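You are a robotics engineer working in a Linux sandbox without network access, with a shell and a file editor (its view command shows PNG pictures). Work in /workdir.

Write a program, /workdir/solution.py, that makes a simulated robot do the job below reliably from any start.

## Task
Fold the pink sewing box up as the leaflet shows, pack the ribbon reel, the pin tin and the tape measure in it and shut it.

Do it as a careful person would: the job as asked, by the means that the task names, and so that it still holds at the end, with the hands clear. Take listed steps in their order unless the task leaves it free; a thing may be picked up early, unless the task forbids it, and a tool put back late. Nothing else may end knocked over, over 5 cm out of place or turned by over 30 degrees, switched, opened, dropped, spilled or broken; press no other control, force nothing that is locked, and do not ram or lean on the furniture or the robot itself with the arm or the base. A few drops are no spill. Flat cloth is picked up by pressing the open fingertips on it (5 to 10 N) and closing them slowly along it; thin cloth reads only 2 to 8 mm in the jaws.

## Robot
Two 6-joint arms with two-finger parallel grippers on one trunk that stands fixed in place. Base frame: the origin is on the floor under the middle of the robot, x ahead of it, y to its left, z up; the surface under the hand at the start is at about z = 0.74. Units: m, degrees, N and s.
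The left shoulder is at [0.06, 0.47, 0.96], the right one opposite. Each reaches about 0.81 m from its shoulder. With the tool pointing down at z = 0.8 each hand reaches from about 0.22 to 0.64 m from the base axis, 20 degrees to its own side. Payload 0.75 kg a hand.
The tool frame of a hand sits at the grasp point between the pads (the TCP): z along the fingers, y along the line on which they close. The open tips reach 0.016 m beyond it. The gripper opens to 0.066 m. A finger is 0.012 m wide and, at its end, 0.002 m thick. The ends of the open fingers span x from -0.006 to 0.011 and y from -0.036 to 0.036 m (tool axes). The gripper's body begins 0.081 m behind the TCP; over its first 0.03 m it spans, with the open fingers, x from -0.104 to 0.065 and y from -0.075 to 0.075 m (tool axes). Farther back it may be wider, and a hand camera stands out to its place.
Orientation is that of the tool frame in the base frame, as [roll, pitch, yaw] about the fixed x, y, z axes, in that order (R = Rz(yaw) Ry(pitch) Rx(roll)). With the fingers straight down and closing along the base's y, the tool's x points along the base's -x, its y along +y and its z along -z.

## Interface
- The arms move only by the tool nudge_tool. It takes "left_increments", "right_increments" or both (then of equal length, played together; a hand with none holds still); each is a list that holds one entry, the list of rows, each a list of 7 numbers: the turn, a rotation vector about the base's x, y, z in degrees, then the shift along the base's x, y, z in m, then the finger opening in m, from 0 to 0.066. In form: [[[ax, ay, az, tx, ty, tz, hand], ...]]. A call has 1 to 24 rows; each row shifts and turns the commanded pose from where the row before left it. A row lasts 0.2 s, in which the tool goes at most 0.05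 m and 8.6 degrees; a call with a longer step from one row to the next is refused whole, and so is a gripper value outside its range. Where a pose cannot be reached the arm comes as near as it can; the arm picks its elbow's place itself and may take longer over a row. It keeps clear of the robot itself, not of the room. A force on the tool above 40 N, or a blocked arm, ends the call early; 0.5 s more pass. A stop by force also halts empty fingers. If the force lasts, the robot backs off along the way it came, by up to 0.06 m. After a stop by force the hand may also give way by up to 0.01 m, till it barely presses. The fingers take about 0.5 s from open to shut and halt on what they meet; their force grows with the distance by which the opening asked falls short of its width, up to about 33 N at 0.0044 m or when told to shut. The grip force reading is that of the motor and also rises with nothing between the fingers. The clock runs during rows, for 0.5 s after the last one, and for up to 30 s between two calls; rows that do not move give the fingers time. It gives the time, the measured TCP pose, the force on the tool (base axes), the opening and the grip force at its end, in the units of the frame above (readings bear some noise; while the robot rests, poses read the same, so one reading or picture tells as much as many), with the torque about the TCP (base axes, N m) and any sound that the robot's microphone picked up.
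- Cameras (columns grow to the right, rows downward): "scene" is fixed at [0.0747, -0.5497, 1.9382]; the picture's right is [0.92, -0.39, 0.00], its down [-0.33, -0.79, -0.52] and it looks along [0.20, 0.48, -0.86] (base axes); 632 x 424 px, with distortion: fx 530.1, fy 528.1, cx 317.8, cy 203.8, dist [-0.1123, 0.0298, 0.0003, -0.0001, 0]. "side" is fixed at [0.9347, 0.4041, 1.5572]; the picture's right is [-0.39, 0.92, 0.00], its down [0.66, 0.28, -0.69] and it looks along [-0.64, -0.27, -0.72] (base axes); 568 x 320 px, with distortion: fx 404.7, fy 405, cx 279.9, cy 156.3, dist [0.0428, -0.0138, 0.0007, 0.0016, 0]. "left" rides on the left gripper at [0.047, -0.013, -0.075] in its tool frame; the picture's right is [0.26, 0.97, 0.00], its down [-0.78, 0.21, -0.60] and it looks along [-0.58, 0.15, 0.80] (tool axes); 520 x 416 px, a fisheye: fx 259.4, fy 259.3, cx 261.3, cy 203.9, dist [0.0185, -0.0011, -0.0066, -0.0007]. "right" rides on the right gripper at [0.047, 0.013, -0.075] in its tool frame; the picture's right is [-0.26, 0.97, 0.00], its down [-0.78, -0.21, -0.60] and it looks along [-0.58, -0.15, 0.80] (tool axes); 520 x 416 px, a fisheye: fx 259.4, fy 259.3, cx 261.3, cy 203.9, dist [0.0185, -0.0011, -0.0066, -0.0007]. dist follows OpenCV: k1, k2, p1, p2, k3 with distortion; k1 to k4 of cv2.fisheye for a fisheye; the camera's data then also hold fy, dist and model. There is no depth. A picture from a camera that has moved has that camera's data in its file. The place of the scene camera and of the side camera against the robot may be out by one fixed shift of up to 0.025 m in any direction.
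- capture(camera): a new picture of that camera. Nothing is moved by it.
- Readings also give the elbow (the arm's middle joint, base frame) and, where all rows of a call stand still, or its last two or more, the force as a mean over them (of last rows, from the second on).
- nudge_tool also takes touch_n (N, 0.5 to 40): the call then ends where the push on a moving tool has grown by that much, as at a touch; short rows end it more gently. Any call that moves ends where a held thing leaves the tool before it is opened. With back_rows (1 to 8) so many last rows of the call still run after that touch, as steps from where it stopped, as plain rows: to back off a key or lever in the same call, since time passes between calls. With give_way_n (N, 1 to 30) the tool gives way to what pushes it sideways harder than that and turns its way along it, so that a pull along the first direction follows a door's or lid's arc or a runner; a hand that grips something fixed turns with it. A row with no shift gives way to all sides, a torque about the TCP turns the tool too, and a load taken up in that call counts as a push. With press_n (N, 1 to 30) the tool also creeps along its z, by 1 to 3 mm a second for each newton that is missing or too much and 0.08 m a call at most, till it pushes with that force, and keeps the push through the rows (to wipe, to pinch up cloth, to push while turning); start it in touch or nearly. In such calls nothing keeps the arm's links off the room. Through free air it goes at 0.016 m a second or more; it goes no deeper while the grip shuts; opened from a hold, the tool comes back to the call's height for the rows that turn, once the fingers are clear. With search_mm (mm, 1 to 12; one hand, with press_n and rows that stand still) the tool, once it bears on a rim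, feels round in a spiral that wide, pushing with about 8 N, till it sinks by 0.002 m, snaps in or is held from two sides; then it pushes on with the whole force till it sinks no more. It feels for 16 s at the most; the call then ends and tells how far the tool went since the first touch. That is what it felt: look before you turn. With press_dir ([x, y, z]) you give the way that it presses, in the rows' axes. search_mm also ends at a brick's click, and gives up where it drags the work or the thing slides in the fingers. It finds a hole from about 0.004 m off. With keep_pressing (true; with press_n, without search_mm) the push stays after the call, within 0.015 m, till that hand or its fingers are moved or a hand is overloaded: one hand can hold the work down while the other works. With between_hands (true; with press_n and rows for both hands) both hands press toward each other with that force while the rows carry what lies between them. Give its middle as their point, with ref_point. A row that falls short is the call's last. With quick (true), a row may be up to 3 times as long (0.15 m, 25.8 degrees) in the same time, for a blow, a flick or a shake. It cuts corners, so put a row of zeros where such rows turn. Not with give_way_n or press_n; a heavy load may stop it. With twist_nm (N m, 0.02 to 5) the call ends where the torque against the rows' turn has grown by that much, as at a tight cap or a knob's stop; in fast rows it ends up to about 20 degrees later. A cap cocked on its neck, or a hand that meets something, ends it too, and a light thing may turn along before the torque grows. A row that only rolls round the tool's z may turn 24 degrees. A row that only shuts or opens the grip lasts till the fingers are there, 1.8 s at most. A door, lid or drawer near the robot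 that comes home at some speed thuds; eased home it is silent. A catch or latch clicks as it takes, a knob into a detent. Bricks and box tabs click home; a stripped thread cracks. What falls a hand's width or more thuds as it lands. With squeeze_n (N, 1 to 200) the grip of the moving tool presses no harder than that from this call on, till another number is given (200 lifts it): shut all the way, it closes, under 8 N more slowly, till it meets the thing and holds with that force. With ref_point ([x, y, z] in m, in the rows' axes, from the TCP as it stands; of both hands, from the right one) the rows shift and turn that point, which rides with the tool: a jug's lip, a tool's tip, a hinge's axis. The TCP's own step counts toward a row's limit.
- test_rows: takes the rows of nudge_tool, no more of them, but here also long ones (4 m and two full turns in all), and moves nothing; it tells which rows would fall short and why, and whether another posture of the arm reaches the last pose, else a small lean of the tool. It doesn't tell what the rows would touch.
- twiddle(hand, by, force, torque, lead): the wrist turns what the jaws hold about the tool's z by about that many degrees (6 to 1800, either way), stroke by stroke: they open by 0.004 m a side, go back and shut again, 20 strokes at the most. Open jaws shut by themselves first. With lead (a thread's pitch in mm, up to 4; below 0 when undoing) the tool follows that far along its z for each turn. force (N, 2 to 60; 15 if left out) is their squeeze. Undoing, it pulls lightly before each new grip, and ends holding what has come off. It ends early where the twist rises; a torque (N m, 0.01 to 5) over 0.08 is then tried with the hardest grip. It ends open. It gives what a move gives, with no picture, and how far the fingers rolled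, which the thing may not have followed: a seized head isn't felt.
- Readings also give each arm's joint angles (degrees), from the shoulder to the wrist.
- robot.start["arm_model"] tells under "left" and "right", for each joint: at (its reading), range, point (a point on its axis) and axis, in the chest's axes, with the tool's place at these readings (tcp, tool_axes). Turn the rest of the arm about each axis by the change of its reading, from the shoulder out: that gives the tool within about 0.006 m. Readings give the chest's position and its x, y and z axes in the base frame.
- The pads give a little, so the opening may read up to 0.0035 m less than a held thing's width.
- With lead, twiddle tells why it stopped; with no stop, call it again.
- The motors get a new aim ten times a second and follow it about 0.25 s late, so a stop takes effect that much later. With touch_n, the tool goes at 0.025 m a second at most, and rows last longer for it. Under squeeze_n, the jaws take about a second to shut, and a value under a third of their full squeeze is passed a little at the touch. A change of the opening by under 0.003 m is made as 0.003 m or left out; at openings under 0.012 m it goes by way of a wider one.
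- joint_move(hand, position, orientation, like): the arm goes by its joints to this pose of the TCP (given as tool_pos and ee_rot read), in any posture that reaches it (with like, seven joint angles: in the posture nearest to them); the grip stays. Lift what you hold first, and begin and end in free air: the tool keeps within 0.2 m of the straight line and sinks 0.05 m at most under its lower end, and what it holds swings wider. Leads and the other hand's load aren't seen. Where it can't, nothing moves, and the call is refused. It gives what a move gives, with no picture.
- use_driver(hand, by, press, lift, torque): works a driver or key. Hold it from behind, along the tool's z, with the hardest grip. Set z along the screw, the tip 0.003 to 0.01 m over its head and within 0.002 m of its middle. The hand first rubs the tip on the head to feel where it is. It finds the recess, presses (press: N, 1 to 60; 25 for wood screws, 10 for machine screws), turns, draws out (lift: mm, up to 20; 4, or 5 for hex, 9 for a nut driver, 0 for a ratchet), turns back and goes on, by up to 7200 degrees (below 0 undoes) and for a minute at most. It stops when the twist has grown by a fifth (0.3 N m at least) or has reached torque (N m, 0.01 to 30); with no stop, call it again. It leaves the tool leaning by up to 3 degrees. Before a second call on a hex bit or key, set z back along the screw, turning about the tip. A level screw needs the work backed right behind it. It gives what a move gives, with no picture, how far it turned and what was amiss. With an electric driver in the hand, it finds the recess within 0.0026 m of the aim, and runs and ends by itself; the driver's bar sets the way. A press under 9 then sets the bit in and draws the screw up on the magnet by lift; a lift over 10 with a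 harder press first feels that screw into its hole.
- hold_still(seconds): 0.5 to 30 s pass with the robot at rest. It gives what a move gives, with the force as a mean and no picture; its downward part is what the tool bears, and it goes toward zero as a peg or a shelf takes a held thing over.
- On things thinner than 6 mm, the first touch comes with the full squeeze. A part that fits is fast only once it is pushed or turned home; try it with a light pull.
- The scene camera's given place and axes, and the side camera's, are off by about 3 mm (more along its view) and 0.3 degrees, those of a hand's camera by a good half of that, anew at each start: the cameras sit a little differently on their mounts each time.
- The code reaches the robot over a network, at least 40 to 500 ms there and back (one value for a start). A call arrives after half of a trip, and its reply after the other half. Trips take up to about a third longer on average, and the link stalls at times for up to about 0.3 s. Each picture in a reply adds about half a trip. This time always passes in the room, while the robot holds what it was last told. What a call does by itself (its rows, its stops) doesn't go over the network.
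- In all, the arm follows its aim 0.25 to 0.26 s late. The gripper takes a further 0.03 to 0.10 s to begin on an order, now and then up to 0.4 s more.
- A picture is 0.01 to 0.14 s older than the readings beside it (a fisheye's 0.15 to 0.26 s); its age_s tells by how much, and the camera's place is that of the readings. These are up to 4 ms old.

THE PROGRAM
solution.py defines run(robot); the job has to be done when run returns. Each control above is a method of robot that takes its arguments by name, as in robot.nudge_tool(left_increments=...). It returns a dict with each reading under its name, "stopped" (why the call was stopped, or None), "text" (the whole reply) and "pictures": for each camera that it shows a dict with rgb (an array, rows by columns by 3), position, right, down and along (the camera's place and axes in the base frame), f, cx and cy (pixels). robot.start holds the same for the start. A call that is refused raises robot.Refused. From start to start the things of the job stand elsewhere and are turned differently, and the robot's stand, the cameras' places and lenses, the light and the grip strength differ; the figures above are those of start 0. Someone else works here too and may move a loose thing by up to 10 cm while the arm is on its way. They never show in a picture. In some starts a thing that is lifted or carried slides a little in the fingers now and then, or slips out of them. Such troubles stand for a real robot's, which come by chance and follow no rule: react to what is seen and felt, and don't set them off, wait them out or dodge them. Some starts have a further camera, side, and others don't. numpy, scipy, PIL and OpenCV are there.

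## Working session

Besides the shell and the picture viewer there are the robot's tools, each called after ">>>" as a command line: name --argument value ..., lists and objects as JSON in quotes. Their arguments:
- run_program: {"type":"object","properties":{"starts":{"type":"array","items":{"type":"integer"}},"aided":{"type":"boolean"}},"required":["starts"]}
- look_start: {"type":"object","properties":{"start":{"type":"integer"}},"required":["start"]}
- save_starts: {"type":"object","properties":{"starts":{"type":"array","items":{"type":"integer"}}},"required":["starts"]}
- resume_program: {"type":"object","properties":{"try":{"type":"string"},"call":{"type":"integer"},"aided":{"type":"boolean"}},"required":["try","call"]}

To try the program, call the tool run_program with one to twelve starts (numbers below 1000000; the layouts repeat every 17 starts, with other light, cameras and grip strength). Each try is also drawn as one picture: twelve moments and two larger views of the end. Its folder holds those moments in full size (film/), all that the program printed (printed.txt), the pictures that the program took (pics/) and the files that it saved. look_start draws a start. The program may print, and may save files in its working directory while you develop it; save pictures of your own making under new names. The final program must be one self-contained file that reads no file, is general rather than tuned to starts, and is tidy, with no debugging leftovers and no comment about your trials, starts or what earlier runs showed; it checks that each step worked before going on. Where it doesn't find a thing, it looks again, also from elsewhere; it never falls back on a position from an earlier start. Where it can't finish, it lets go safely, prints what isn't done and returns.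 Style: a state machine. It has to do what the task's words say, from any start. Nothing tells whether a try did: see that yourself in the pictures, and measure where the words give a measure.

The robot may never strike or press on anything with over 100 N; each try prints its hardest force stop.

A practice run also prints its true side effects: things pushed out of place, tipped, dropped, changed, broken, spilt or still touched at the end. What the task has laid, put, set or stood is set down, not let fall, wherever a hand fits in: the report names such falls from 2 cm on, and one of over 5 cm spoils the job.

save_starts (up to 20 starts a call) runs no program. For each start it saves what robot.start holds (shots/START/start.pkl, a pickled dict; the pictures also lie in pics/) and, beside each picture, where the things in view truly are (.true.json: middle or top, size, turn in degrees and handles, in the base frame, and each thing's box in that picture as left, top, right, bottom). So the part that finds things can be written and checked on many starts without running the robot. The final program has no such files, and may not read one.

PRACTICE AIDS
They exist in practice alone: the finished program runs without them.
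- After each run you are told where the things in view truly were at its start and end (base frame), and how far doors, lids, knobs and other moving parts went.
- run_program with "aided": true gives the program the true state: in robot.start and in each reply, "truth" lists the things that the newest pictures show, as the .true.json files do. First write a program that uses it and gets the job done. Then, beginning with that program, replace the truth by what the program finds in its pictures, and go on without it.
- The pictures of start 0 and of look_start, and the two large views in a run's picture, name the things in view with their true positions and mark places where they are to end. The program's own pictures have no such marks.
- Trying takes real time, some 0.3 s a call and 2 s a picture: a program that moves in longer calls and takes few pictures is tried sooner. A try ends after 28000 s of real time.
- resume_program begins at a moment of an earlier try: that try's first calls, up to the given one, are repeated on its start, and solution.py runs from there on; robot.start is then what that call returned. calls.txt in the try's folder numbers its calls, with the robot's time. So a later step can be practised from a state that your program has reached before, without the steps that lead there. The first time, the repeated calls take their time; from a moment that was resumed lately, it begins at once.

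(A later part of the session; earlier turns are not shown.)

```bash
cd /workdir/dev; cat steps.py steps2.py e15.py e16.py e17.py e18.py mock.py util.py ../sheet.py ../zoom.py ../last.sh; ls ../runs ../runs/025* ../runs/028* ../shots ../start0 ../start0/pics
```

```text
rad=np.radians
def lean(g,h,p,tmin=0,az=None,r=0.55):
    """fisheye-down attitude with the least lean (>= tmin) that keeps p in reach"""
    d=g.B.T@(shoulder(h)-p); az=np.degrees(np.arctan2(d[1],d[0])) if az is None else az
    for t in range(tmin,49):
        R=g.O(t,az,az-180)
        if np.linalg.norm(p-0.216*R[:,2]-shoulder(h))<r: break
    return R
def up(g,h,z=0.90):
    p,R=g.arm[h].goal(); return dict(p=np.array([p[0],p[1],max(z,p[2])]),F=np.zeros(3))
def tipuv(g,h,y=0,x=0): p,R=g.arm[h].pose(); return g.B.T@(p+R@np.array([x,y,0])/1000-g.c)*1000
def check(g,t=''):
    c,B=box_pose(g.truth['pink sewing box']); P_('   est',t,(g.c[:2]*1000).round(1),round(np.degrees(np.arctan2(g.B[1,0],g.B[0,0])),1)); g.angles()
def calibrate(g):
    cal=g.cal=Calib(g); sc,x,y,yaw=locate_blank([g.r.start['pictures']['scene']]); cal.moved(x,y,yaw)
    for h in g.arm: cal.look(h,'start')
    g.mark('cal')
    for (lp,lt,la,lr),(rp,rt,ra,rr) in [(((0.36,0.30,0.98),5,120,-70),((0.36,-0.10,0.96),20,-120,60)),(((0.36,0.24,0.90),35,110,-70),((0.36,-0.06,0.88),35,-115,10)),(((0.36,0.18,0.92),25,150,20),((0.36,-0.16,0.90),35,-100,110)),(((0.38,0.28,0.92),20,90,80),((0.33,-0.20,1.0),10,-130,40))]:
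        def pose(p,t,az,roll): return dict(p=np.array(p)+[np.clip(g.c[0],0.38,0.44)-0.40,0,0],R=g.B.T@g.O(t,az,roll))
        g.move(left=[pose(lp,lt,la,lr)],right=[pose(rp,rt,ra,rr)],step=0.04,turn=8,still=2)
        for h in g.arm: cal.look(h,'cal')
    for h in g.arm: P_(h,np.degrees(cal.x[h][:6]).round(2),(cal.x[h][6:9]*1000).round(1),np.degrees(cal.x[h][9:]).round(2))
    P_('res',cal.res[27:].std().round(2)) if not g.mock else 0
    check(g)
def survey(g,keep=None):
    g.move(left=[up(g,'left',HIGH),dict(p=np.array([g.c[0]-0.02,g.c[1]+0.17,0.95]),R=g.B.T@g.O(10,110,-80),g=0.066,joints=True)],step=0.04,turn=8,still=2)
    g.cal.look('left','survey',keep); check(g)
def drag(g,goal,N=10):
    for it in range(3):
        cur=g.cal.boxes[-1].copy(); d=np.array(goal)-cur
        if np.hypot(*d[:2])<0.008 and abs(d[2])<rad(2.5): return
        def world(b,t): return np.array([*(cur[:2]+t*d[:2]),TABLE])+Rz(cur[2]+t*d[2])@np.array([*b,0])/1000
        cands=[b for b in ((0,0),(0,-60),(30,200),(30,290)) if min(world(b,t)[0] for t in (0,1))>0.27]
        b=max(cands,key=lambda b:np.linalg.norm(world(b,1)-world(b,0))-0.004*np.any(b))
        p0,p1=world(b,0),world(b,1); far=max((p0,p1),key=lambda p:np.linalg.norm(p-shoulder('left'))); R=lean(g,'left',far,0,r=0.53); Z=np.array([0,0,0.001]); e=unit(p1-p0)
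        g.mark(f'drag {b}')
        arrive(g,'left',dict(p=p0+16*Z,R=R),0.066)
        g.move(left=[dict(p=p0+3*Z,step=0.005),dict(F=[0,0,-N],n=2)],still=1); q0,R0=g.arm['left'].pose()
        g.move(left=[dict(p=world(b,t)+3*Z,R=Rz(t*d[2])@R,F=0.5*N*e-[0,0,N],step=0.01) for t in (0.25,0.5,0.75,1)],turn=2,still=1); g.show('dragged',['left'])
        g.move(left=[dict(F=[0,0,-N/2]),dict(p=p1+30*Z,F=[0,0,0])]); 
        g.cal.moved(*goal); survey(g)
Z=np.array([0,0,1.]); OTHER={'left':'right','right':'left'}; HIGH=0.87
def dirn(az): return np.array([np.cos(rad(az)),np.sin(rad(az)),0])
def key(w,gap): return w['p'],w['R'],gap
def above(w,z=HIGH,**k): return dict(p=np.array([*w['p'][:2],max(z,w['p'][2])]),R=w['R'],**k)
def parked(g,h):
    s=SIDE[h]; return dict(p=np.array([0.38,g.c[1]+0.30 if s<0 else -0.30,0.95]),R=g.B.T@g.O(8,-110*s,70*s),joints=True)
def park(g,*hands):
    g.move(**{h:route(g,h,parked(g,h),g.arm[h].grip,HIGH) for h in hands},step=0.045,turn=8)
def route(g,h,w,gap,low=0.84):
    a=g.arm[h]; o=g.arm[OTHER[h]]; box=box_cloud(g); box=cKDTree(box) if len(box) else None; tree=cKDTree(cloud(*o.pose(),o.grip)); best=(-1e9,)
    for z in np.arange(low,1.09,0.04):
        try: q0,q1=[a.solve(k['p'],k['R']) for k in (dict(up(g,h,z),R=a.goal()[1]),above(w,z))]
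        except RuntimeError: continue
        m=min(v for t in np.linspace(0,1,9)[1:-1] for n,v in margins(h,*a.pose(q0+t*(q1-q0)),max(gap,a.grip),tree,a.off,box).items() if n in('table','platform','hand','box','forearm'))
        best=max(best,(min(m,15),-z))
        if m>=15: break
    g.worst.append((round(best[0]),'route',g.r.n)); z=-best[1]
    return [up(g,h,z),above(w,z,g=gap,joints=True),w]
def arrive(g,h,w,gap,z=0.84): g.go(**{h:route(g,h,w,gap,z)},step=0.04,turn=8)
def release(g,h):
    p,R=g.arm[h].goal(); g.move(**{h:[dict(F=[0,0,0],n=2),dict(p=p+0.02*Z,step=0.008),above(dict(p=p,R=R))]})
def hold(g,h,spots,gap,avoid=None,N=20,skip=()):
    def pose(u,v,t,az): return at(g.W(u,v,3),g.O(t,az,az-180),0,6*(t>0))
    d=g.B.T@(shoulder(h)-g.c); az0=np.degrees(np.arctan2(d[1],d[0]))
    w=pose(*choose(g,h,[(2*i+abs(t-20)*0.08+abs(a)*0.04,u,v,t,az0+a) for i,(u,v) in enumerate(spots) for t in range(0,50,6) for a in range(-60,61,15)],lambda *o:[key(pose(*o),gap)],avoid,tag='hold',skip=skip))
    arrive(g,h,dict(w,p=w['p']+0.014*Z),gap); g.move(**{h:[dict(w,step=0.005),dict(F=-3*Z)]},still=1)
    a=g.arm[h]; g.move(**{h:[dict(p=np.array([*w['p'][:2],a.pose()[0][2]]),F=-N*Z,n=2)]},still=1); g.show('hold',[h])
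class Edge:
    """one fingertip at an edge of the card that faces azimuth az; s is measured outward from the edge"""
    def __init__(e,g,h,spots,az,out,track,tag='edge',skip=()):
        e.g,e.h=g,h; e.D=g.B@dirn(az); e.dz=0; e.ds=0; e.axis=np.cross(Z,e.D); e.az=az
        def poses(*o): e.setup(*o); return [key(e.at(*sz),0.066) for sz in track]
        opts=[(i+abs(o-out)*0.4+(12-min(o,12))*0.5+abs(t-20)*0.06,u,v,o,t,side) for i,(u,v) in enumerate(spots) for o in (out+8,out,out-4,out-8,out-12) if o>2 for t in range(0,50,4) for side in (1,-1)]
        e.keys=poses(*choose(g,h,opts,poses,tag=tag,skip=skip))
    def setup(e,u,v,out,t,side):
        e.u,e.v=u,v; e.P=e.g.W(u,v,0); e.out,e.t=out,t; e.azs=e.az+90*side; e.y=33*np.sign(e.att(out)[:,1]@e.D); e.x=6*(t>0)
    def att(e,out): return rv(rad(out)*e.axis)@e.g.O(e.t,e.azs,e.azs-180)
    def at(e,s,z,out=None,**k): return dict(at(e.P+((s+e.ds)*e.D+(z+e.dz)*Z)/1000,e.att(e.out if out is None else out),e.y,e.x),**k)
    def arc(e,L,th,r,N,T=0,**k):
        a=rad(th); return e.at(r*np.cos(a)+1.5*np.sin(a)-L,1.5+r*np.sin(a)-1.5*np.cos(a),F=-N*e.D+T*(np.cos(a)*Z-np.sin(a)*e.D),**k)
    def ramp(e,L,th,d,N,**k):
        a,o=rad(th),rad(e.out); return e.at(L*np.cos(a)-L-d*np.sin(o),1.5+L*np.sin(a)-d*np.cos(o),F=-N*e.D+1.5*(np.cos(a)*Z-np.sin(a)*e.D),**k)
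    def now(e):
        p,R=e.g.arm[e.h].pose(); d=(p+R@np.array([e.x,e.y,0])/1000-e.P)*1000; return np.array([d@e.D-e.ds,d[2]-e.dz])
    def move(e,ways,brace=None,**k):
        o=OTHER[e.h]; more={} if brace is None else {o:[dict(F=brace*e.D+e.g.arm[o].F[2]*Z,n=3)]}
        return e.g.move(**{e.h:ways},**more,still=1,**k)
    def land(e,s=10):
        arrive(e.g,e.h,e.at(s,14),0.066); e.g.move(**{e.h:[e.at(s,-3,step=0.004)]},still=2); e.dz=e.now()[1]; e.say('down')
    def say(e,t): P_(t,e.now().round(1),'dz',round(e.dz,1),'F',np.round(e.g.B.T@e.g.last[e.h+'_wrist_force']),end=' '); e.g.angles()
def precrease(g,sg,N=8,top=28):
    """one hand lifts the edge on side sg; the other holds the opposite flap"""
    h='left' if sg>0 else 'right'; L=232.5; g.mark(f'precrease {sg}'); park(g,h)
    e=Edge(g,h,[(sg*141,sg*v) for v in (20,40,60)],90-90*sg,16,[(10,0),(-28,110)]); hold(g,OTHER[h],[(-sg*110,e.v)],0.008,e.keys); e.land()
    e.move([e.at(10,0,F=-2*Z),e.at(0,0,step=0.003),e.at(0,0,F=-N*e.D-Z,n=3)],brace=0.6*N); e.say('push'); e.ds=e.now()[0]
    e.move([e.arc(L,th,L,N,step=0.005) for th in (3,7,12)]); e.say(12)
    e.move([e.arc(L,th,L,N,step=0.008) for th in (16,20,24,top)]+[dict(n=8)]); e.say(top)
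    e.move([e.arc(L,th,L,N/2,step=0.015) for th in (22,15,8)]+[e.at(10,28,F=[0,0,0]),e.at(10,110)],brace=0); e.say('off')
    release(g,OTHER[h]); g.angles()
def side(g,sg,N=7,secs=7):
    h='left' if sg>0 else 'right'; L=49.5; g.mark(f'side {sg}'); park(g,h)
    e=Edge(g,h,[(sg*141,sg*v) for v in (20,40,60)],90-90*sg,16,[(10,0),(-45,38),(-78,23),(-23,120)]); hold(g,OTHER[h],[(-sg*u,-sg*v) for u,v in ((0,50),(25,50),(25,65),(45,65))],0.04,e.keys); e.land()
    e.move([e.at(10,0,F=-2*Z),e.at(-5,0,step=0.003,F=-3*e.D-Z)],brace=0.5*N); e.say('in')
    e.move([e.arc(L,th,r,n,t,step=0.005) for th,r,n,t in ((15,42,N,2),(30,40,N,4),(45,38,5,4))]); e.say(45)
    e.move([e.arc(L,th,r,n,4,step=0.007) for th,r,n in ((60,37,3),(75,36,1),(90,36,0),(110,36,0),(125,36,0))]); e.say(125)
    e.move([e.arc(L,th,36,0,5,step=0.006) for th in (135,142)]); e.say(142); g.r.hold_still(seconds=secs); g.snap(h,'held'); g.angles('held')
    e.move([e.arc(L,th,38,0,step=0.012) for th in (125,100,75,60)]+[e.at(-23,70),e.at(-23,120)],brace=0); e.say('off')
    release(g,OTHER[h]); g.ang['side',sg]=80
def finger(R,gap=0,which=(1,-1),step=2):
    P=np.array([(x*(6+21*min(z,57)/57),k*(gap*500+y*(2+24*min(z,57)/57)),-z) for z in range(0,60,step) for x in (-1,1) for y in (0,1) for k in which]); return P@R.T
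def ear_pose(g,name,R,th,r=40,z=30):
    """closed fingertips against the outer face of an ear that stands at th"""
    sg=name[1]; sv=1 if name[0]=='bear' else -1; A,t=fold(name,{**g.ang,('side',sg):g.ang['side',sg]+3*(th<90),name:th}); A=g.B@A
    p=g.W(*t)+A@[sg*(91.5+z),sv*(93.2+r),0]/1000; F=finger(R)@A; F=F[(sg*F[:,0]<47-z)&(sv*F[:,1]<57-r)]
    return dict(p=p-A[:,2]*F[:,2].max()/1000,R=R)
def ears(g,sv,top=142,secs=6):
    h='left' if sv>0 else 'right'; g.mark(f'ears {sv}'); park(g,h); names=[('bear' if sv>0 else 'fear',k) for k in (1,-1)]; att={}; keys=[]
    d=g.B.T@(shoulder(h)-g.c); az0=np.degrees(np.arctan2(d[1],d[0]))
    for n in names:
        def poses(t,a,roll): R=g.O(t,az0+a,az0+a-180+roll); return [key(ear_pose(g,n,R,th),0) for th in (-18,60,top)]
        o=choose(g,h,[(abs(t-12)*0.1+abs(a)*0.02+abs(roll)*0.01,t,a,roll) for t in range(0,46,5) for a in range(-60,61,15) for roll in (0,45,-45)],poses,tag='ear',skip=(n,('side',n[1])))
        k=poses(*o); att[n]=k[0][1]; keys+=k
    hold(g,OTHER[h],[(u,-sv*v) for u,v in ((0,45),(0,60),(20,45),(-20,45),(0,30),(20,25))],0.04,keys,N=14)
    for n in names:
        def f(th,**k): return dict(ear_pose(g,n,att[n],th),**k)
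        arrive(g,h,f(-18),0,z=0.84); g.move(**{h:[f(th,step=0.012) for th in np.linspace(0,top,11)]},still=1); g.show('ear',[h]); g.angles(); g.r.hold_still(seconds=secs)
        w=f(62); g.move(**{h:[f(th,step=0.025) for th in np.linspace(top,62,5)]+[above(w,0.84)]},still=1); g.angles('off'); g.ang[n]=80
    release(g,OTHER[h])
NAMES={'front wall':'front','wall top':'top','inner wall':'inner','back wall':'back','lid':'lid','tuck flap':'flap'}
for k,n in ((-1,'left'),(1,'right')): NAMES.update({n+' side':('side',k),n+' front ear':('fear',k),n+' back ear':('bear',k),n+' lid wing':('wing',k)})
def see(g,tag,cams=('scene',),**guess):
    g.ang.update(guess)
    if g.mock: return
    for c in cams: g.snap(c,tag)
    for n,t in g.truth.items():
        if n[16:] in NAMES: g.ang[NAMES[n[16:]]]=t['now']
    b=g.truth['pink sewing box']; g.cal.moved(b['centre'][0]-0.003,b['centre'][1]-0.003,rad(b['yaw']-0.5)); g.angles('see '+tag)
def say(g,h,t):
    a=g.arm[h]; P_(t,tipuv(g,h).round(1),'err',np.round(g.B.T@(a.pose()[0]-a.goal()[0])*1000,1),g.last[h+'_opening'],g.last[h+'_grip_force'],np.round(g.B.T@g.last[h+'_wrist_force']),end=' '); g.angles()
def front(g,N=10):
    g.mark('front'); h='right'; L=104
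    park(g,h); e=Edge(g,h,[(0,-200.5),(-15,-200.5)],-90,24,[(10,0),(-20,60),(-118,88)],skip=(('fear',1),('fear',-1))); hold(g,'left',[(0,20),(0,40),(0,60)],0.04,e.keys); e.land()
    e.move([e.at(10,0,F=-2*Z),e.at(0,0,step=0.003),e.at(0,0,F=-N*e.D-Z,n=3)],brace=0.6*N); e.say('push'); e.ds=e.now()[0]
    e.move([e.arc(L,th,L,N,step=0.004) for th in (5,10,15,18)]+[dict(n=6)]); e.say(18)
    e.move([e.arc(L,th,L,N/3,step=0.012) for th in (14,10)]+[e.at(14,14,F=[0,0,0]),e.at(12,0,F=-2*Z,step=0.005)],brace=2); e.say('off')
    e.move([e.at(-3,0,step=0.003,F=-3*e.D-Z)]); e.say('in')
    e.move([e.ramp(L,*k,step=0.005) for k in ((12,7,4),(22,10,4),(35,14,3))]); e.say(35)
    e.move([e.ramp(L,*k,step=0.01) for k in ((50,16,2),(70,16,1),(95,16,0))]+[dict(n=10)]); e.say(95)
    e.move([e.ramp(L,th,16,0,step=0.02) for th in (75,55,35)]+[e.at(0,60,F=[0,0,0])],brace=0); e.say('off')
    release(g,'left'); g.dz={'right':e.dz}; park(g,h); see(g,'front',('scene','left','right'),front=47,top=7)
def shift(g,goal,N=10):
    g.mark('shift'); cur=g.cal.boxes[-1].copy(); d=np.array(goal)-cur; e=unit([*d[:2],0])
    def pose(t,az,f=0):
        w=at(g.W(0,0,3),g.O(t,az,az-180),0,6*(t>0)); T=Rz(f*d[2]); return dict(p=g.c+T@(w['p']-g.c)+[*(f*d[:2]),0],R=T@w['R'])
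    dd=g.B.T@(shoulder('left')-g.c); az0=np.degrees(np.arctan2(dd[1],dd[0]))
    o=choose(g,'left',[(t*0.1+abs(a)*0.04,t,az0+a) for t in range(0,40,5) for a in range(-60,61,15)],lambda *o:[key(pose(*o,f),0.05) for f in (0,1)],tag='shift',skip=list(PANELS)[1:])
    w=pose(*o); arrive(g,'left',dict(w,p=w['p']+0.014*Z),0.05); g.move(left=[dict(w,step=0.005),dict(F=[0,0,-N],n=2)],still=1)
    g.move(left=[dict(pose(*o,f),F=0.5*N*e-N*Z,step=0.01) for f in (0.25,0.5,0.75,1)]+[dict(F=-N*Z)],turn=2,still=1); g.cal.moved(*goal); release(g,'left'); see(g,'shift',('scene','left'))
def need(g,ok,what):
    if not g.mock and not ok: raise Fault(what)
def knee(g,top=125):
    g.mark('knee'); h='left'; f0=g.ang['front']; park(g,'right')
    def grip(u,t,flip,off,fw,T,back=0,**k):
        d=np.array([np.sin(rad(t)),np.cos(rad(t)),0]); w=on_panel(g,'inner',dict(front=fw,top=0.85*T,inner=0.15*T),u-back*d[0],-185-back*d[1],0,d,flip,**k); w['p']+=off*g.B[:,1]/1000; return w
    z0=spot('inner',g.ang,0,-185); fw=np.degrees(np.arcsin((z0[2]-40)/49.2)); v0=z0[1]-spot('inner',dict(front=fw,top=0.85*(90-fw),inner=0.15*(90-fw)),0,-185)[1]
    path=[(fw,90-fw),(25,80),(10,105),(4,top)]
    o=choose(g,h,[(t*0.1+abs(u-0.4*t)*0.1+(off-v0)*0.2,u,t,f,off) for u in (-10,0,10) for t in range(0,36,5) for f in (1,-1) for off in (v0,v0+8,v0+15)],lambda *o:[key(grip(*o,*path[0],25),0.06)]+[key(grip(*o,*k),0) for k in path],tag='knee',skip=('front','top','inner'))
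    arrive(g,h,grip(*o,*path[0],25),0.06); g.move(left=[grip(*o,*path[0],step=0.01),dict(g=0,n=4)],still=2); say(g,h,'pinched'); need(g,g.last['left_opening']>0.001,'pinch')
    g.move(left=[grip(*o,*k,F=-6*Z,step=0.008) for k in path[1:]]+[dict(n=12)],turn=4); say(g,h,'twisted'); g.snap('scene','twisted')
    g.move(left=[grip(*o,12,100,F=[0,0,0]),grip(*o,26,66),dict(g=0.04,n=3),grip(*o,26,66,30)],turn=6); g.cal.moved(*(g.cal.boxes[-1]+[*(o[3]*g.B[:2,1]/1000),0]))
    g.move(left=[up(g,h,0.9)]); see(g,'knee',('scene','left'),front=23,top=60,inner=6)
def wrap(g):
    g.mark('wrap'); dz=g.dz['right']; h='right'; D=-g.B[:,1]; axis=np.cross(Z,D); f0=g.ang['front']+4; T0=g.ang['top']+g.ang['inner']
    def pose(t,u,fw,T,tilt,clear=0,r=32,**k):
        """the inner fingertip on the inner wall, the outer one on the front wall"""
        top=min(90,0.9*T); out=min(55,90-fw+tilt); ang=dict(top=top,inner=T-top); gap=(spot('inner',ang,0,-152.4-r,0)[2]+clear)/np.cos(rad(out-90+fw))
        R=rv(rad(out)*axis)@g.O(t,180,0); return dict(at(g.W(*spot('inner',dict(ang,front=fw),u,-152.4-r,0))+dz*Z/1000,R,-(gap/2)*np.sign(R[:,1]@D),6),g=gap/1000,**k)
< truncated lines 179-200 >
...ck']>35,'lid'); hold(g,'right',[(0,55),(20,55),(20,40),(30,30),(0,20)],0.055,N=22)
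def on_panel(g,name,ang,u,v,n,d,flip,/,**k):
    R,t=fold(name,{**g.ang,**ang}); A=g.B@R; return dict(p=g.W(*t)+A@[u,v,1.5+n]/1000,R=A@frame(d,[0,0,flip]),**k)
def holder(g): a=g.arm['right']; return [(*a.pose(),a.grip)]
def wing(g,k,top=115,gap=0.012):
    g.mark(f'wing {k}'); h='left'; n=('wing',k)
    def grip(psi,flip,th,back=0,**kw):
        d=np.array([-k*np.sin(rad(psi)),-np.cos(rad(psi)),0]); return on_panel(g,n,{n:th},k*113-back*d[0],296-back*d[1],0,d,flip,**kw)
    o=choose(g,h,[(abs(psi-18)*0.2,psi,f) for psi in range(6,31,6) for f in (1,-1)],lambda *o:[key(grip(*o,th),0.01) for th in (0,40,80,top)]+[key(grip(*o,0,45),0.05)],holder(g),tag='wing',skip=LID)
    arrive(g,h,grip(*o,0,45),0.05); g.go(left=[grip(*o,0)],step=0.015); g.move(left=[dict(g=0,n=3)],still=2); say(g,h,'pinched'); need(g,g.last['left_opening']>0.001,'pinch')
    g.move(left=[grip(*o,th) for th in np.linspace(0,top,9)]+[dict(n=8)],turn=7); say(g,h,'twisted'); g.snap('scene','twisted')
    g.move(left=[grip(*o,th) for th in np.linspace(top,65,4)]+[dict(g=0.025,n=3),grip(*o,65,45)],turn=8); g.ang[n]=63; see(g,'wing1')
    def vee(psi,flip,r,inner,outer,back=0,**kw):
        d=np.array([-k*np.sin(rad(psi)),-np.cos(rad(psi)),0]); return on_panel(g,'lid',{},k*(86+r)-back*d[0],293-back*d[1],(inner-outer)/2,d,flip,g=(inner+outer)/1000,**kw)
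    o=choose(g,h,[(abs(psi-20)*0.2,psi,f) for psi in range(8,33,6) for f in (1,-1)],lambda *o:[key(vee(*o,r,25,22),0.047) for r in (40,-25)],holder(g),tag='vee',skip=LID)
    arrive(g,h,vee(*o,40,25,22,45),0.047); g.go(left=[vee(*o,40,25,22)],step=0.015)
    g.move(left=[vee(*o,-4,25,22,step=0.008)],still=1); say(g,h,'vee1')
    g.move(left=[vee(*o,-8,25,4,n=3),vee(*o,-24,22,2,step=0.006)],still=1); say(g,h,'vee2')
    g.move(left=[vee(*o,-24,gap*1000-1.5,1.5,n=3)],still=12); say(g,h,'flat'); g.snap('scene','flat')
    g.move(left=[vee(*o,-24,52,10,n=4),vee(*o,-24,52,10,50)],still=1); g.ang[n]=93; see(g,'wing2')
def flap(g,top=110,gap=0.006):
    g.mark('flap'); h='left'; b0=g.ang['back']; d=[0,-1,0]
    def grip(u,flip,low,th,back=0,**kw): return on_panel(g,'flap',{'flap':th,'back':b0+(low-b0)*min(1,th/top)},u,354+back,0,d,flip,**kw)
    o=choose(g,h,[(abs(low-25)*0.1,0,f,low) for low in range(10,46,5) for f in (1,-1)],lambda *o:[key(grip(*o,th),0.01) for th in (0,40,80,top)]+[key(grip(*o,0,35),0.05)],holder(g),tag='flap',skip=LID)
    arrive(g,h,grip(*o,0,35),0.05); g.go(left=[grip(*o,0)],step=0.015); g.move(left=[dict(g=0,n=3)],still=2); say(g,h,'pinched'); need(g,g.last['left_opening']>0.001,'pinch')
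    g.move(left=[grip(*o,th) for th in np.linspace(0,top,9)]+[dict(n=8)],turn=7); say(g,h,'twisted'); g.snap('scene','twisted')
    def let(th,back=0): return on_panel(g,'flap',{'flap':th,'back':b0-5},o[0],354+back,0,d,o[1])
    g.move(left=[grip(*o,90),let(62),dict(g=0.025,n=3),let(62,35)],turn=8); see(g,'flap1',flap=60)
    def vee(flip,r,inner,outer,**kw): return on_panel(g,'lid',{},0,329+r,(inner-outer)/2,d,flip,g=(inner+outer)/1000,**kw)
    o=choose(g,h,[(0,f) for f in (1,-1)],lambda *o:[key(vee(*o,r,25,22),0.047) for r in (40,-25)],holder(g),tag='vee',skip=LID)
    arrive(g,h,vee(*o,40,25,22),0.047)
    g.move(left=[vee(*o,-8,25,22,step=0.008)],still=1); say(g,h,'vee1')
    g.move(left=[vee(*o,-10,25,4,n=3),vee(*o,-30,22,2,step=0.006)],still=1); say(g,h,'vee2')
    g.move(left=[vee(*o,-30,gap*1000-1.5,1.5,n=3)],still=15); say(g,h,'flat'); g.snap('scene','flat')
    g.move(left=[vee(*o,-30,54,10,n=4),vee(*o,20,54,10)],still=1); see(g,'flap2',('scene','left'),flap=100)
def shut(g,r=120,N=14):
    g.mark('shut'); a0=g.ang['back']+g.ang['lid']; l0=g.ang['lid']; D=-g.B[:,1]
    def push(u,t,az,a,**k):
        b=min(a-l0,90); R=g.O(t,az,az-180); A,o=fold('lid',{'back':b,'lid':a-b}); A=g.B@A; rr=np.interp(a,[90,130],[160,r]); F=finger(R)@A; F=F[F[:,1]<183-rr]
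        return dict(p=g.W(*o)+A@[u,146.2+rr,-F[:,2].max()]/1000,R=R,**k)
    def poses(*o): return [key(push(*o,a),0) for a in (a0-8,90,135,180)]
    o=choose(g,'left',[(abs(t-25)*0.1+abs(az-110)*0.03+abs(u-20)*0.03,u,t,az) for u in (0,20,40) for t in range(15,46,5) for az in range(80,151,15)],poses,tag='push',skip=LID)
    def stop(u,out,t): R=rv(rad(out)*np.cross(Z,D))@g.O(t,180,0); return at(g.W(u,-94.5,52.2+g.dz['right']),R,0,6*(t>0))
    w=stop(*choose(g,'right',[(abs(out-32)*0.2+t*0.03+abs(u)*0.03,u,out,t) for u in (0,-20,-40) for out in (28,32,36,40) for t in range(0,41,5)],lambda *o:[key(stop(*o),0)],poses(*o)[2:],tag='stop',skip=('front','top','inner',('fear',1),('fear',-1))))
    arrive(g,'right',dict(w,p=w['p']+0.012*Z),0); g.move(right=[dict(w,step=0.004),dict(F=-N*Z,n=2)],still=1); say(g,'right','stop')
    arrive(g,'left',push(*o,a0-10),0)
    for lo,hi in ((a0-10,95),(95,120),(120,140),(140,160),(160,170),(170,182)):
        g.move(left=[push(*o,a,step=0.012) for a in np.linspace(lo,hi,5)[1:]],still=1); say(g,'left',hi); g.snap('right',f'shut{hi}')
    g.move(left=[dict(F=-10*Z,n=3)],still=10); say(g,'left','pressed'); release(g,'left'); park(g,'left'); release(g,'right'); park(g,'right'); see(g,'shut',('scene','left','right'))
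    g.r.hold_still(seconds=5); see(g,'later')
def run(robot):
    g=Rig(robot)
    try:
        release(g,'right'); park(g,'right'); drag(g,(0.385,0.13,rad(10)))
        precrease(g,-1); precrease(g,1)
        side(g,1); side(g,-1); park(g,'left','right'); g.snap('scene')
        g.mark('sides')
    finally: g.save()
def run(robot):
    g=Rig(robot); g.ang={('side',1):80,('side',-1):80}; g.cal.moved(0.391,0.131,rad(9))
    try:
        ears(g,1); ears(g,-1); g.snap('scene','ears'); g.snap('side','ears'); front(g); wrap(g)
        g.mark('end')
    finally: g.save()
def run(robot):
    g=Rig(robot)
    try:
        see(g,'start'); front(g); knee(g); shift(g,(0.39,0.06,rad(10))); wrap(g)
        raise_lid(g); wing(g,1); wing(g,-1); flap(g); release(g,'right'); shut(g)
        g.mark('end')
    except Fault as e: P_('FAULT',e); g.snap('scene','fault')
    finally: g.save()
def again(g,sg):
    h='left' if sg>0 else 'right'; L=49.5; g.mark(f'again {sg}'); park(g,h)
    e=Edge(g,h,[(sg*141,sg*v) for v in (20,40,60)],90-90*sg,16,[(-20,35),(-78,23),(-84,12),(-23,120)],skip=[(n,sg) for n in('side','fear','bear')]); hold(g,OTHER[h],[(-sg*u,-sg*v) for u,v in ((0,50),(25,50),(25,65),(45,65))],0.04,e.keys,N=16); e.dz=4.5
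    arrive(g,h,e.arc(L,55,40,0),0.066); e.move([e.arc(L,th,36,0,4,step=0.009) for th in (75,90,110,125,135)],brace=2); e.say(135)
    for th in (145,152,160,168):
        e.move([e.arc(L,th,38,0,6,step=0.004),dict(n=3)]); e.say(th); see(g,'over',())
        if g.ang['side',sg]>156 or np.linalg.norm(g.last[h+'_wrist_force'])>30: break
    g.r.hold_still(seconds=6); g.snap('scene','held'); g.angles('held')
    e.move([e.arc(L,th,38,0,step=0.012) for th in (140,125,100,75,60)]+[e.at(-23,70),e.at(-23,120)],brace=0); e.say('off'); release(g,OTHER[h]); see(g,'again')
def run(robot):
    g=Rig(robot); g.ang={('side',1):80,('side',-1):80}; g.cal.moved(0.391,0.131,rad(9))
    try:
        again(g,1)
        good=g.ang['side',1]>85 or g.mock
        if good: again(g,-1)
        ears(g,1); see(g,'bears'); ears(g,-1,top=135 if good else 100); see(g,'start'); front(g); knee(g); shift(g,(0.39,0.06,rad(10))); wrap(g)
        raise_lid(g); wing(g,1); wing(g,-1); flap(g); release(g,'right'); shut(g)
        g.mark('end')
    except Fault as e: P_('FAULT',e); g.snap('scene','fault')
    finally: g.save()
import sys,runpy,os,copy,numpy as np
sys.path.insert(0,'/workdir/dev')
from util import load
from scipy.spatial.transform import Rotation as Rot
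os.makedirs('/tmp/mock',exist_ok=True); os.chdir('/tmp/mock')
M=runpy.run_path('/workdir/solution.py')
from scipy.spatial import cKDTree
OFF={h:np.zeros(6) for h in ('left','right')}
def blk(x,y,z,st=10):
    a=[np.linspace(*r,max(2,int((r[1]-r[0])/st)+1)) for r in (x,y,z)]; G=np.stack(np.meshgrid(*a),-1).reshape(-1,3)
    return G[sum((G[:,i]==r[0])|(G[:,i]==r[1]) for i,r in enumerate((x,y,z)))>0]
BODY=np.vstack([blk((-35,30),(-76,76),(88,125)),blk((-112,-35),(-24,24),(112,160)),blk((30,65),(-25,25),(85,125)),blk((-32,32),(-32,32),(125,250))])
FING=np.vstack([blk((-6-21*min(z,57)/57,6+21*min(z,57)/57),(0,2+24*min(z,57)/57),(z,z+.01),8) for z in range(0,90,8)])
def cloud(h,q,w):
    p,R,A,O=M['chain'](h,q); P=np.vstack([BODY,FING+[0,w*500,0],FING*[1,-1,1]-[0,w*500,0]])*[1,1,-1]/1000+[0,0,0.016]; return p+P@R.T,O
class Robot:
    class Refused(Exception): pass
    def __init__(s,i):
        st,tr=load(i); st=dict(st); st['truth']=list(tr.values()); s.start=st; s.cur={k:v for k,v in st.items() if k!='pictures'}
        if M.get('RESUME'):
            import pickle,base64; z=pickle.loads(base64.b64decode(M['RESUME'])); st.update(z['last']); s.cur.update(z['last']); st['truth']=list(z['truth'].values()); s.cur['truth']=st['truth']
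        s.cmd={h:(np.array(st[h+'_tool_pos']),M['rpy'](st[h+'_ee_rot'])) for h in ('left','right')}; s.q={h:M['qread'](st,h) for h in s.cmd}; s.n=0; s.tag=''
        if M.get('RESUME'): s.cmd={h:z['arm'][h]['cmd'] for h in s.cmd}
    def rep(s):
        for h in s.cmd:
            p,R=M['fk'](h,s.q[h]); s.cur[h+'_tool_pos']=list(p); s.cur[h+'_ee_rot']=list(Rot.from_matrix(R).as_euler('xyz',degrees=True)); s.cur[h+'_joint angles']=list(np.insert(np.degrees(s.q[h]),2,0))
        s.cur['stopped']=None; s.cur['text']='chest axes\n'; return dict(s.cur)
    def nudge_tool(s,left_increments=None,right_increments=None,**kw):
        s.n+=1; play=np.radians([0.14,1.1,0.35,0.2,0.2,0.2])
        n=len((left_increments or right_increments)[0]); assert 1<=n<=24; warn={}
        for k in range(n):
            for h,r in (('left',left_increments),('right',right_increments)):
                if r is None: continue
                x=r[0][k]; assert len(r[0])==n
                assert np.linalg.norm(x[:3])<=8.6 and np.linalg.norm(x[3:6])<=0.05 and 0<=x[6]<=0.066,x
                p,R=s.cmd[h]; s.cmd[h]=(p+x[3:6],M['rv'](np.radians(x[:3]))@R); q=M['ik'](h,*s.cmd[h],s.q[h])
                if q is None: warn['UNREACH '+h]=1; continue
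                d=np.degrees(q)
                if abs(d[4])<8 or d[1]>66 or d[4]>126 or d[4]<-105 or abs(d[3])>175 or abs(d[5])>175 or d[2]<12: warn['LIMIT '+h]=d.round()
                s.q[h]=s.plan[h][k]; s.cur[h+'_opening']=x[6]
            C={h:cloud(h,s.q[h]+OFF[h],s.cur[h+'_opening'])[0] for h in s.q}; dd=cKDTree(C['left']).query(C['right'],distance_upper_bound=0.05)[0].min()
            if dd<0.015: warn['hands']=min(warn.get('hands',99),round(dd*1000))
            for h,c in C.items():
                z=c[:len(BODY),2].min()-0.74
                if z<0.006: warn['table '+h]=min(warn.get('table '+h,99),round(z*1000))
                z=np.maximum(c[:,0]-0.175,c[:,2]-0.833).min()
                if z<0.004: warn['platform '+h]=min(warn.get('platform '+h,99),round(z*1000))
        if warn and (s.tag,str(warn))!=getattr(s,'lw',0): print(s.n,s.tag,warn); s.lw=(s.tag,str(warn))
        s.cur['time_s']=round(s.cur['time_s']+0.2*n+0.7,1); return s.rep()
    def capture(s,camera): return dict(pictures={camera:s.start['pictures'].get(camera,s.start['pictures']['scene'])},truth=s.start['truth'],text='')
    def hold_still(s,seconds): return s.rep()
for i in sys.argv[1:]:
    r=Robot(int(i)%17); r.mock=True; r.OFF=OFF; M['run'](r); print('start',i,'calls',r.n,'time',r.cur['time_s'])
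import cv2,numpy as np,json,pickle
def project(cam,P):
    P=np.asarray(P,float); d=P-np.asarray(cam['position'])
    x=d@np.asarray(cam['right']); y=d@np.asarray(cam['down']); z=d@np.asarray(cam['along'])
    k=cam['dist']
    if cam['model']=='fisheye':
        r=np.hypot(x,y)+1e-12; t=np.arctan2(r,z); t2=t*t
        td=t*(1+t2*(k[0]+t2*(k[1]+t2*(k[2]+t2*k[3]))))
        a=x/r*td; b=y/r*td
        bad=t>1.35
    else:
        a=x/z; b=y/z; r2=a*a+b*b; g=1+r2*(k[0]+r2*(k[1]+r2*k[4]))
        a,b=a*g+2*k[2]*a*b+k[3]*(r2+2*a*a), b*g+k[2]*(r2+2*b*b)+2*k[3]*a*b
        bad=(z<=0)|(r2>1.2)
    uv=np.stack([cam['cx']+cam['f']*a,cam['cy']+cam['fy']*b],-1)
    uv[bad]=-1e4
    return uv
def rectify(cam,c,yaw,z,ur,vr,res):
    u=np.arange(ur[0],ur[1],res); v=np.arange(vr[1],vr[0],-res)
    U,V=np.meshgrid(u,v); cs,sn=np.cos(yaw),np.sin(yaw)
    P=np.stack([c[0]+cs*U-sn*V,c[1]+sn*U+cs*V,np.full_like(U,z)],-1)
    uv=project(cam,P).astype(np.float32)
    return cv2.remap(cam['rgb'],uv[...,0],uv[...,1],cv2.INTER_CUBIC)
def load(i):
    s=pickle.load(open(f'/workdir/shots/{i}/start.pkl','rb'))
    tr={}
    for c in s['pictures']:
        for t in json.load(open(f'/workdir/shots/{i}/pics/000_{c}.true.json'))['things']: tr[t['name']]=t
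    return s,tr
import sys,pickle,cv2,numpy as np,glob
run=sorted(glob.glob('/workdir/runs/*'+(sys.argv[1] if sys.argv[1]!='-' else '')+'*'))[-1]; log=pickle.load(open(run+'/log.pkl','rb'))
sel=eval(sys.argv[2]) if len(sys.argv)>2 else range(len(log)); n=int(sys.argv[3]) if len(sys.argv)>3 else 3
ims=[]
for i in sel:
    if i>=len(log): continue
    l=log[i]; im=np.zeros((424,632,3),np.uint8); a=l['pic']['rgb']; im[:a.shape[0],:a.shape[1]]=(255*(a/255.)**0.8).astype(np.uint8); cv2.putText(im,f"{i} {l['cam']} {l['tag']}",(5,20),0,0.6,(255,255,0),2); ims.append(im)
while len(ims)%n: ims.append(ims[0]*0)
cv2.imwrite('/workdir/v/a.png',np.vstack([np.hstack(ims[i:i+n]) for i in range(0,len(ims),n)])[...,::-1])
import sys,pickle,cv2,numpy as np,glob
run=sorted(glob.glob('/workdir/runs/*'+(sys.argv[1] if sys.argv[1]!='-' else '')+'*'))[-1]; log=pickle.load(open(run+'/log.pkl','rb'))
sel=eval(sys.argv[2]); x,y,w,h,k,n=map(int,sys.argv[3:9]); ims=[]
for i in sel:
    if i>=len(log): continue
    l=log[i]; im=cv2.resize((255*(l['pic']['rgb'][y:y+h,x:x+w]/255.)**0.7).astype(np.uint8),None,fx=k,fy=k,interpolation=cv2.INTER_CUBIC); cv2.putText(im,f"{i} {l['tag']}",(5,20),0,0.6,(255,255,0),2); ims.append(im)
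while len(ims)%n: ims.append(ims[0]*0)
cv2.imwrite('/workdir/v/a.png',np.vstack([np.hstack(ims[i:i+n]) for i in range(0,len(ims),n)])[...,::-1])
#!/bin/bash
ls -d /workdir/runs/* | sort | tail -1
../runs:
002_start9
003_start15
003_start26
003_start9
004_start9
005_start9
006_start18
006_start33
006_start9
007_start33
007_start9
008_start9
009_start9
010_start9
011_start9
012_start9
013_start9
014_start9
015_start9
016_start9
017_start9
018_start15
019_start15
020_start15
021_start15
022_start15
023_start15
024_start15
025_start15
026_start15
027_start15
028_start15

../runs/025_start15:
calls.txt
film.png
log.pkl
out.txt
printed.txt
solution.py
states.pkl

../runs/028_start15:
calls.txt
film.png
log.pkl
out.txt
printed.txt
solution.py
states.pkl

../shots:
0
1
10
11
12
13
14
15
16
2
3
4
5
6
7
8
9

../start0:
pics

../start0/pics:
000_left.json
000_left.png
000_right.json
000_right.png
000_scene.json
000_scene.png
000_side.json
000_side.png
```

```bash
cd /workdir/dev; sed -n 46,78p steps2.py; cat ../runs/028_start15/out.txt | tail -60; cat ../runs/028_start15/printed.txt | tail -40
```

```text
    def pose(t,u,fw,T,tilt,clear=0,r=32,**k):
        """the inner fingertip on the inner wall, the outer one on the front wall"""
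        top=min(90,0.9*T); out=min(55,90-fw+tilt); ang=dict(top=top,inner=T-top); gap=(spot('inner',ang,0,-152.4-r,0)[2]+clear)/np.cos(rad(out-90+fw))
        R=rv(rad(out)*axis)@g.O(t,180,0); return dict(at(g.W(*spot('inner',dict(ang,front=fw),u,-152.4-r,0))+dz*Z/1000,R,-(gap/2)*np.sign(R[:,1]@D),6),g=gap/1000,**k)
    stages={'vee':[(f0,T0,10,7),(f0,85,12,7),(f0,90,15,0)],'up':[(a,T,30) for a,T in zip(np.linspace(f0,91,5)[1:],(90,86,82,80))],'flat':[(91,95,24),(91,110,20)],'down':[(91,125,15),(91,140,8)],'down2':[(90,155,3),(90,165,0)]}
    poses=lambda t,u:[(w['p'],w['R'],w['g']) for k in stages.values() for w in (pose(t,u,*k[0]),pose(t,u,*k[-1]))]
    t,u=choose(g,h,[(abs(t-15)*0.1+abs(u)*0.05,t,u) for t in range(0,46,5) for u in (0,-20)],poses,tag='wrap',skip=(('fear',1),('fear',-1),'front','top','inner'))
    hold(g,'left',[(0,55),(0,70),(20,70),(0,82)],0.03,poses(t,u),N=16); w=pose(t,u,*stages['vee'][0]); arrive(g,h,dict(p=w['p']-0.03*w['R'][:,2],R=w['R']),w['g'])
    for name,k in stages.items():
        g.move(right=[pose(t,u,*x,step=0.007,F=[0,0,0] if name=='vee' else -3*D-3*Z) for x in k],still=2,turn=4); say(g,h,name)
        need(g,g.arm[h].pose()[0][2]-g.arm[h].goal()[0][2]<0.016,'propped')
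    g.mark('pinch'); w=at(g.W(u,-93.2,16+dz),g.O(t,180,0),0,6)
    g.move(right=[dict(w,g=0.014,n=3,F=-3*Z)],still=3); say(g,h,14); g.move(right=[dict(g=0,n=3)],still=4); say(g,h,0); g.snap('left','pinch')
    g.move(right=[dict(g=0.04,n=3,F=[0,0,0])],still=3); say(g,h,'open'); see(g,'wrapped',('scene','left'),front=90,top=90,inner=90)
    if g.mock: g.ang.update({(n,k):90 for n in('side','fear') for k in(1,-1)})
    need(g,g.ang['front']>84 and g.ang['top']+g.ang['inner']>168,'latch'); g.move(right=[dict(g=0,n=3)],still=2); release(g,'left')
LID=('back','lid','flap',('wing',1),('wing',-1))
def raise_lid(g,tilt=13):
    g.mark('raise'); h='left'; L=274; p0,R0=g.arm['right'].goal(); pivot=g.W(0,-98,0); T=rv(rad(tilt)*g.B[:,0])
    e=Edge(g,h,[(0,370.5),(25,370.5)],90,28,[(15,25),(-20,25),(-80,195),(-280,255)])
    g.move(right=[dict(p=pivot+T@(p0-pivot),R=T@R0)],turn=3,still=1); say(g,'right','tilted'); g.snap('scene','tilted')
    arrive(g,h,e.at(12,25),0.066,z=0.88); e.move([e.at(-20,25,step=0.01)]); e.say('under')
    g.move(left=[e.ramp(L,th,20,2,n=3) for th in (18,24,30)],right=[dict(p=p0,R=R0,n=7,F=-5*Z)],still=1); e.say(30)
    e.move([e.ramp(L,th,20,1,step=0.025) for th in np.linspace(30,106,9)[1:]]+[dict(n=10)]); e.say(106); g.snap('scene','raised')
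    e.move([e.ramp(L,th,20,0,step=0.035) for th in (90,75,60,45)]); e.say('off'); g.move(left=[up(g,h,1.02)],right=[dict(g=0.04,F=[0,0,0],n=2),up(g,'right',0.84)]); see(g,'raised2',('scene','left'),back=48,lid=3)
    need(g,g.ang['back']>35,'lid'); hold(g,'right',[(0,55),(20,55),(20,40),(30,30),(0,20)],0.055,N=22)
def on_panel(g,name,ang,u,v,n,d,flip,/,**k):
    R,t=fold(name,{**g.ang,**ang}); A=g.B@R; return dict(p=g.W(*t)+A@[u,v,1.5+n]/1000,R=A@frame(d,[0,0,flip]),**k)
def holder(g): a=g.arm['right']; return [(*a.pose(),a.grip)]
def wing(g,k,top=115,gap=0.012):
    g.mark(f'wing {k}'); h='left'; n=('wing',k)
    def grip(psi,flip,th,back=0,**kw):
        d=np.array([-k*np.sin(rad(psi)),-np.cos(rad(psi)),0]); return on_panel(g,n,{n:th},k*113-back*d[0],296-back*d[1],0,d,flip,**kw)
   see start {'ls': 80.2, 'lfe': 85.0, 'lbe': 83.5, 'rs': 74.0, 'rfe': 80.8, 'llw': 1.4, 'rlw': 1.3, 'rbe': 81.4} [0.394, 0.134, 0.742] 10.0 0
== call 141 front
  choose edge right [   0.  -200.5   24.    16.    -1. ] 10 ok
  choose hold left [  0.   60.   18.  139.8] 10 box
hold t=321.1 l p [ 5.7 54.5  8.5] err [ 1.3 -1.8  3.6] [-0.  -0.5 -0.2] F [-0.4  1.6 26. ] q [ 42  28 116 -13  19  28] o 0.0395
down [9.3 0. ] dz 1.4 F [-9. -8.  9.]     {'ls': 80.2, 'lfe': 85.0, 'lbe': 83.5, 'rs': 74.0, 'rfe': 80.8, 'llw': 1.3, 'rlw': 1.3, 'rbe': 81.4} [0.395, 0.133, 0.741] 10.0 0
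push [0.4 0.2] dz 1.4 F [ -4. -21.   8.]     {'ls': 80.2, 'lfe': 85.0, 'lbe': 83.5, 'rs': 74.0, 'rfe': 80.7, 'llw': 1.3, 'rlw': 1.3, 'rbe': 81.4} [0.395, 0.133, 0.741] 10.0 0
18 [-17.2  43. ] dz 1.4 F [ 3. -6. -3.]     {'ls': 80.2, 'lfe': 85.0, 'fw': 2.5, 'wt': 32.5, 'lbe': 83.5, 'iw': 15.6, 'rs': 74.0, 'rfe': 80.7, 'llw': 1.3, 'rlw': 1.3, 'rbe': 81.4} [0.395, 0.133, 0.741] 10.0 0
off [9.  0.8] dz 1.4 F [-0. -0.  4.]     {'ls': 80.2, 'lfe': 85.0, 'fw': 0.7, 'wt': 13.5, 'lbe': 83.5, 'iw': 3.3, 'rs': 74.0, 'rfe': 80.7, 'llw': 1.3, 'rlw': 1.3, 'rbe': 81.4} [0.395, 0.133, 0.741] 10.0 0
in [-7.9  0.3] dz 1.4 F [-10.  -8.   5.]     {'ls': 80.2, 'lfe': 85.0, 'fw': 0.7, 'wt': 13.5, 'lbe': 83.5, 'iw': 3.3, 'rs': 74.0, 'rfe': 80.7, 'llw': 1.3, 'rlw': 1.3, 'rbe': 81.4} [0.395, 0.133, 0.741] 10.0 0
35 [-31.   48.5] dz 1.4 F [-0. -2. -9.]     {'ls': 80.2, 'lfe': 85.0, 'fw': 22.4, 'wt': 25.1, 'lbe': 83.5, 'iw': 9.4, 'rs': 74.0, 'rfe': 80.7, 'llw': 1.3, 'rlw': 1.3, 'rbe': 81.4} [0.395, 0.133, 0.741] 10.0 0
95 [-119.7   91.7] dz 1.4 F [-12. -16.  -0.]     {'ls': 79.8, 'lfe': 89.2, 'fw': 87.8, 'wt': 23.2, 'lbe': 83.5, 'iw': 8.7, 'rs': 74.0, 'rfe': 91.2, 'llw': 1.3, 'rlw': 1.3, 'rbe': 81.4} [0.395, 0.133, 0.741] 10.0 0
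off [-1.4 60.6] dz 1.4 F [10.  8. -6.]     {'ls': 79.8, 'lfe': 85.0, 'fw': 45.8, 'wt': 14.1, 'lbe': 83.5, 'iw': 3.7, 'rs': 74.0, 'rfe': 80.8, 'llw': 1.3, 'rlw': 1.3, 'rbe': 81.4} [0.395, 0.133, 0.741] 10.0 0
   see front {'ls': 79.8, 'lfe': 85.0, 'fw': 45.8, 'wt': 14.1, 'lbe': 83.5, 'iw': 3.7, 'rs': 74.0, 'rfe': 80.8, 'llw': 1.3, 'rlw': 1.3, 'rbe': 81.4} [0.395, 0.133, 0.741] 10.0 0
== call 159 knee
  choose knee left [10.  25.   1.  -4.3] 6 reach
pinched [  10.2 -142.2   72.6] err [ 0.2 -1.5  0.5] 0.002 30.0 [-4.  8.  3.]     {'ls': 79.8, 'lfe': 84.6, 'fw': 44.8, 'wt': 29.2, 'lbe': 83.1, 'iw': 14.9, 'rs': 74.0, 'rfe': 80.3, 'llw': 1.3, 'rlw': 1.3, 'rbe': 81.0} [0.396, 0.125, 0.742] 10.0 0
twisted [   6.9 -129.1   31.7] err [-3.1 -1.9 -2.5] 0.002 29.8 [-3.  7.  8.]     {'ls': 79.8, 'lfe': 84.6, 'wt': 113.7, 'lbe': 83.1, 'iw': 14.1, 'rs': 74.0, 'rfe': 80.3, 'llw': 1.3, 'rlw': 1.3, 'rbe': 81.0} [0.392, 0.13, 0.742] 10.0 0
   see knee {'ls': 79.8, 'lfe': 84.5, 'fw': 23.6, 'wt': 65.7, 'lbe': 83.1, 'iw': 5.8, 'rs': 74.0, 'rfe': 80.3, 'llw': 1.3, 'rlw': 1.3, 'rbe': 81.0} [0.395, 0.127, 0.742] 11.0 0
== call 172 shift
  choose shift left [  0.  123.3] 10 ok
   see shift {'ls': 79.8, 'lfe': 84.5, 'fw': 22.2, 'wt': 65.5, 'lbe': 83.1, 'iw': 5.8, 'rs': 74.0, 'rfe': 80.3, 'llw': 1.3, 'rlw': 1.3, 'rbe': 80.9} [0.395, 0.067, 0.742] 10.0 0
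== call 180 wrap
  choose wrap right [15  0] 10 ok
  choose hold left [  0.   70.   18.  134.8] 7 hand
hold t=403.5 l p [ 4.5 64.7  8.3] err [ 0.5 -1.2  3.5] [-0.1 -0.2 -0.2] F [-2.9  6.2 21.7] q [ 47  33 107 -10  24  25] o 0.0298
vee [   7.8 -141.6   44.3] err [ 2.  -2.8  0.2] 0.0389 0.0 [-8. -7.  5.]     {'ls': 79.8, 'lfe': 84.5, 'fw': 34.0, 'wt': 76.6, 'lbe': 83.1, 'iw': 6.2, 'rs': 74.0, 'rfe': 80.3, 'llw': 1.3, 'rlw': 1.3, 'rbe': 80.9} [0.396, 0.065, 0.741] 10.0 0
up [  5.7 -81.   47.8] err [-0.1 -3.5  0.4] 0.0424 1.5 [-14. -17.   8.]     {'ls': 87.0, 'lfe': 123.6, 'fw': 91.6, 'wt': 80.3, 'lbe': 83.1, 'iw': 7.3, 'rs': 86.3, 'rfe': 135.0, 'llw': 1.3, 'rlw': 1.3, 'rbe': 80.9} [0.396, 0.065, 0.741] 10.0 0
down [  9.2 -78.7  50.1] err [ 3.4  4.2 21.6] 0.0396 27.5 [-18. -22.  23.]     {'ls': 88.0, 'lfe': 124.1, 'fw': 91.6, 'wt': 75.3, 'lbe': 83.1, 'iw': 16.3, 'rs': 88.5, 'rfe': 136.3, 'llw': 1.3, 'rlw': 1.3, 'rbe': 80.9} [0.398, 0.067, 0.741] 10.0 0
down2 [  9.4 -78.9  51.4] err [ 3.6 10.2 28.3] 0.0387 25.0 [-16. -18.  23.]     {'ls': 89.3, 'lfe': 125.0, 'fw': 91.7, 'wt': 77.7, 'lbe': 83.1, 'iw': 15.0, 'rs': 90.4, 'rfe': 137.7, 'llw': 1.3, 'rlw': 1.3, 'rbe': 80.9} [0.398, 0.067, 0.741] 10.0 0
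== call 193 pinch
14 [ 15.4 -87.7  52.8] err [ 9.6  5.5 33.9] 0.0173 9.1 [-6. -7. 14.]     {'ls': 91.6, 'lfe': 125.5, 'fw': 91.3, 'wt': 86.9, 'lbe': 83.0, 'iw': 6.6, 'rs': 90.9, 'rfe': 110.1, 'llw': 1.3, 'rlw': 1.3, 'rbe': 80.9} [0.398, 0.068, 0.741] 11.0 0
   TEXT ['stopped in row 1 (left hand): the force on the tool passed its limit at 40 N (the readings are from after the stop); the commanded pose is now the measured one']
   STOP stopped in row 1 (left hand): the force on the tool passed its limit at 40 N (the readings are from after the stop); the commanded pose is now the measured one
FAULT stopped in row 1 (left hand): the force on the tool passed its limit at 40 N (the readings are from after the stop); the commanded pose is now the measured one
```

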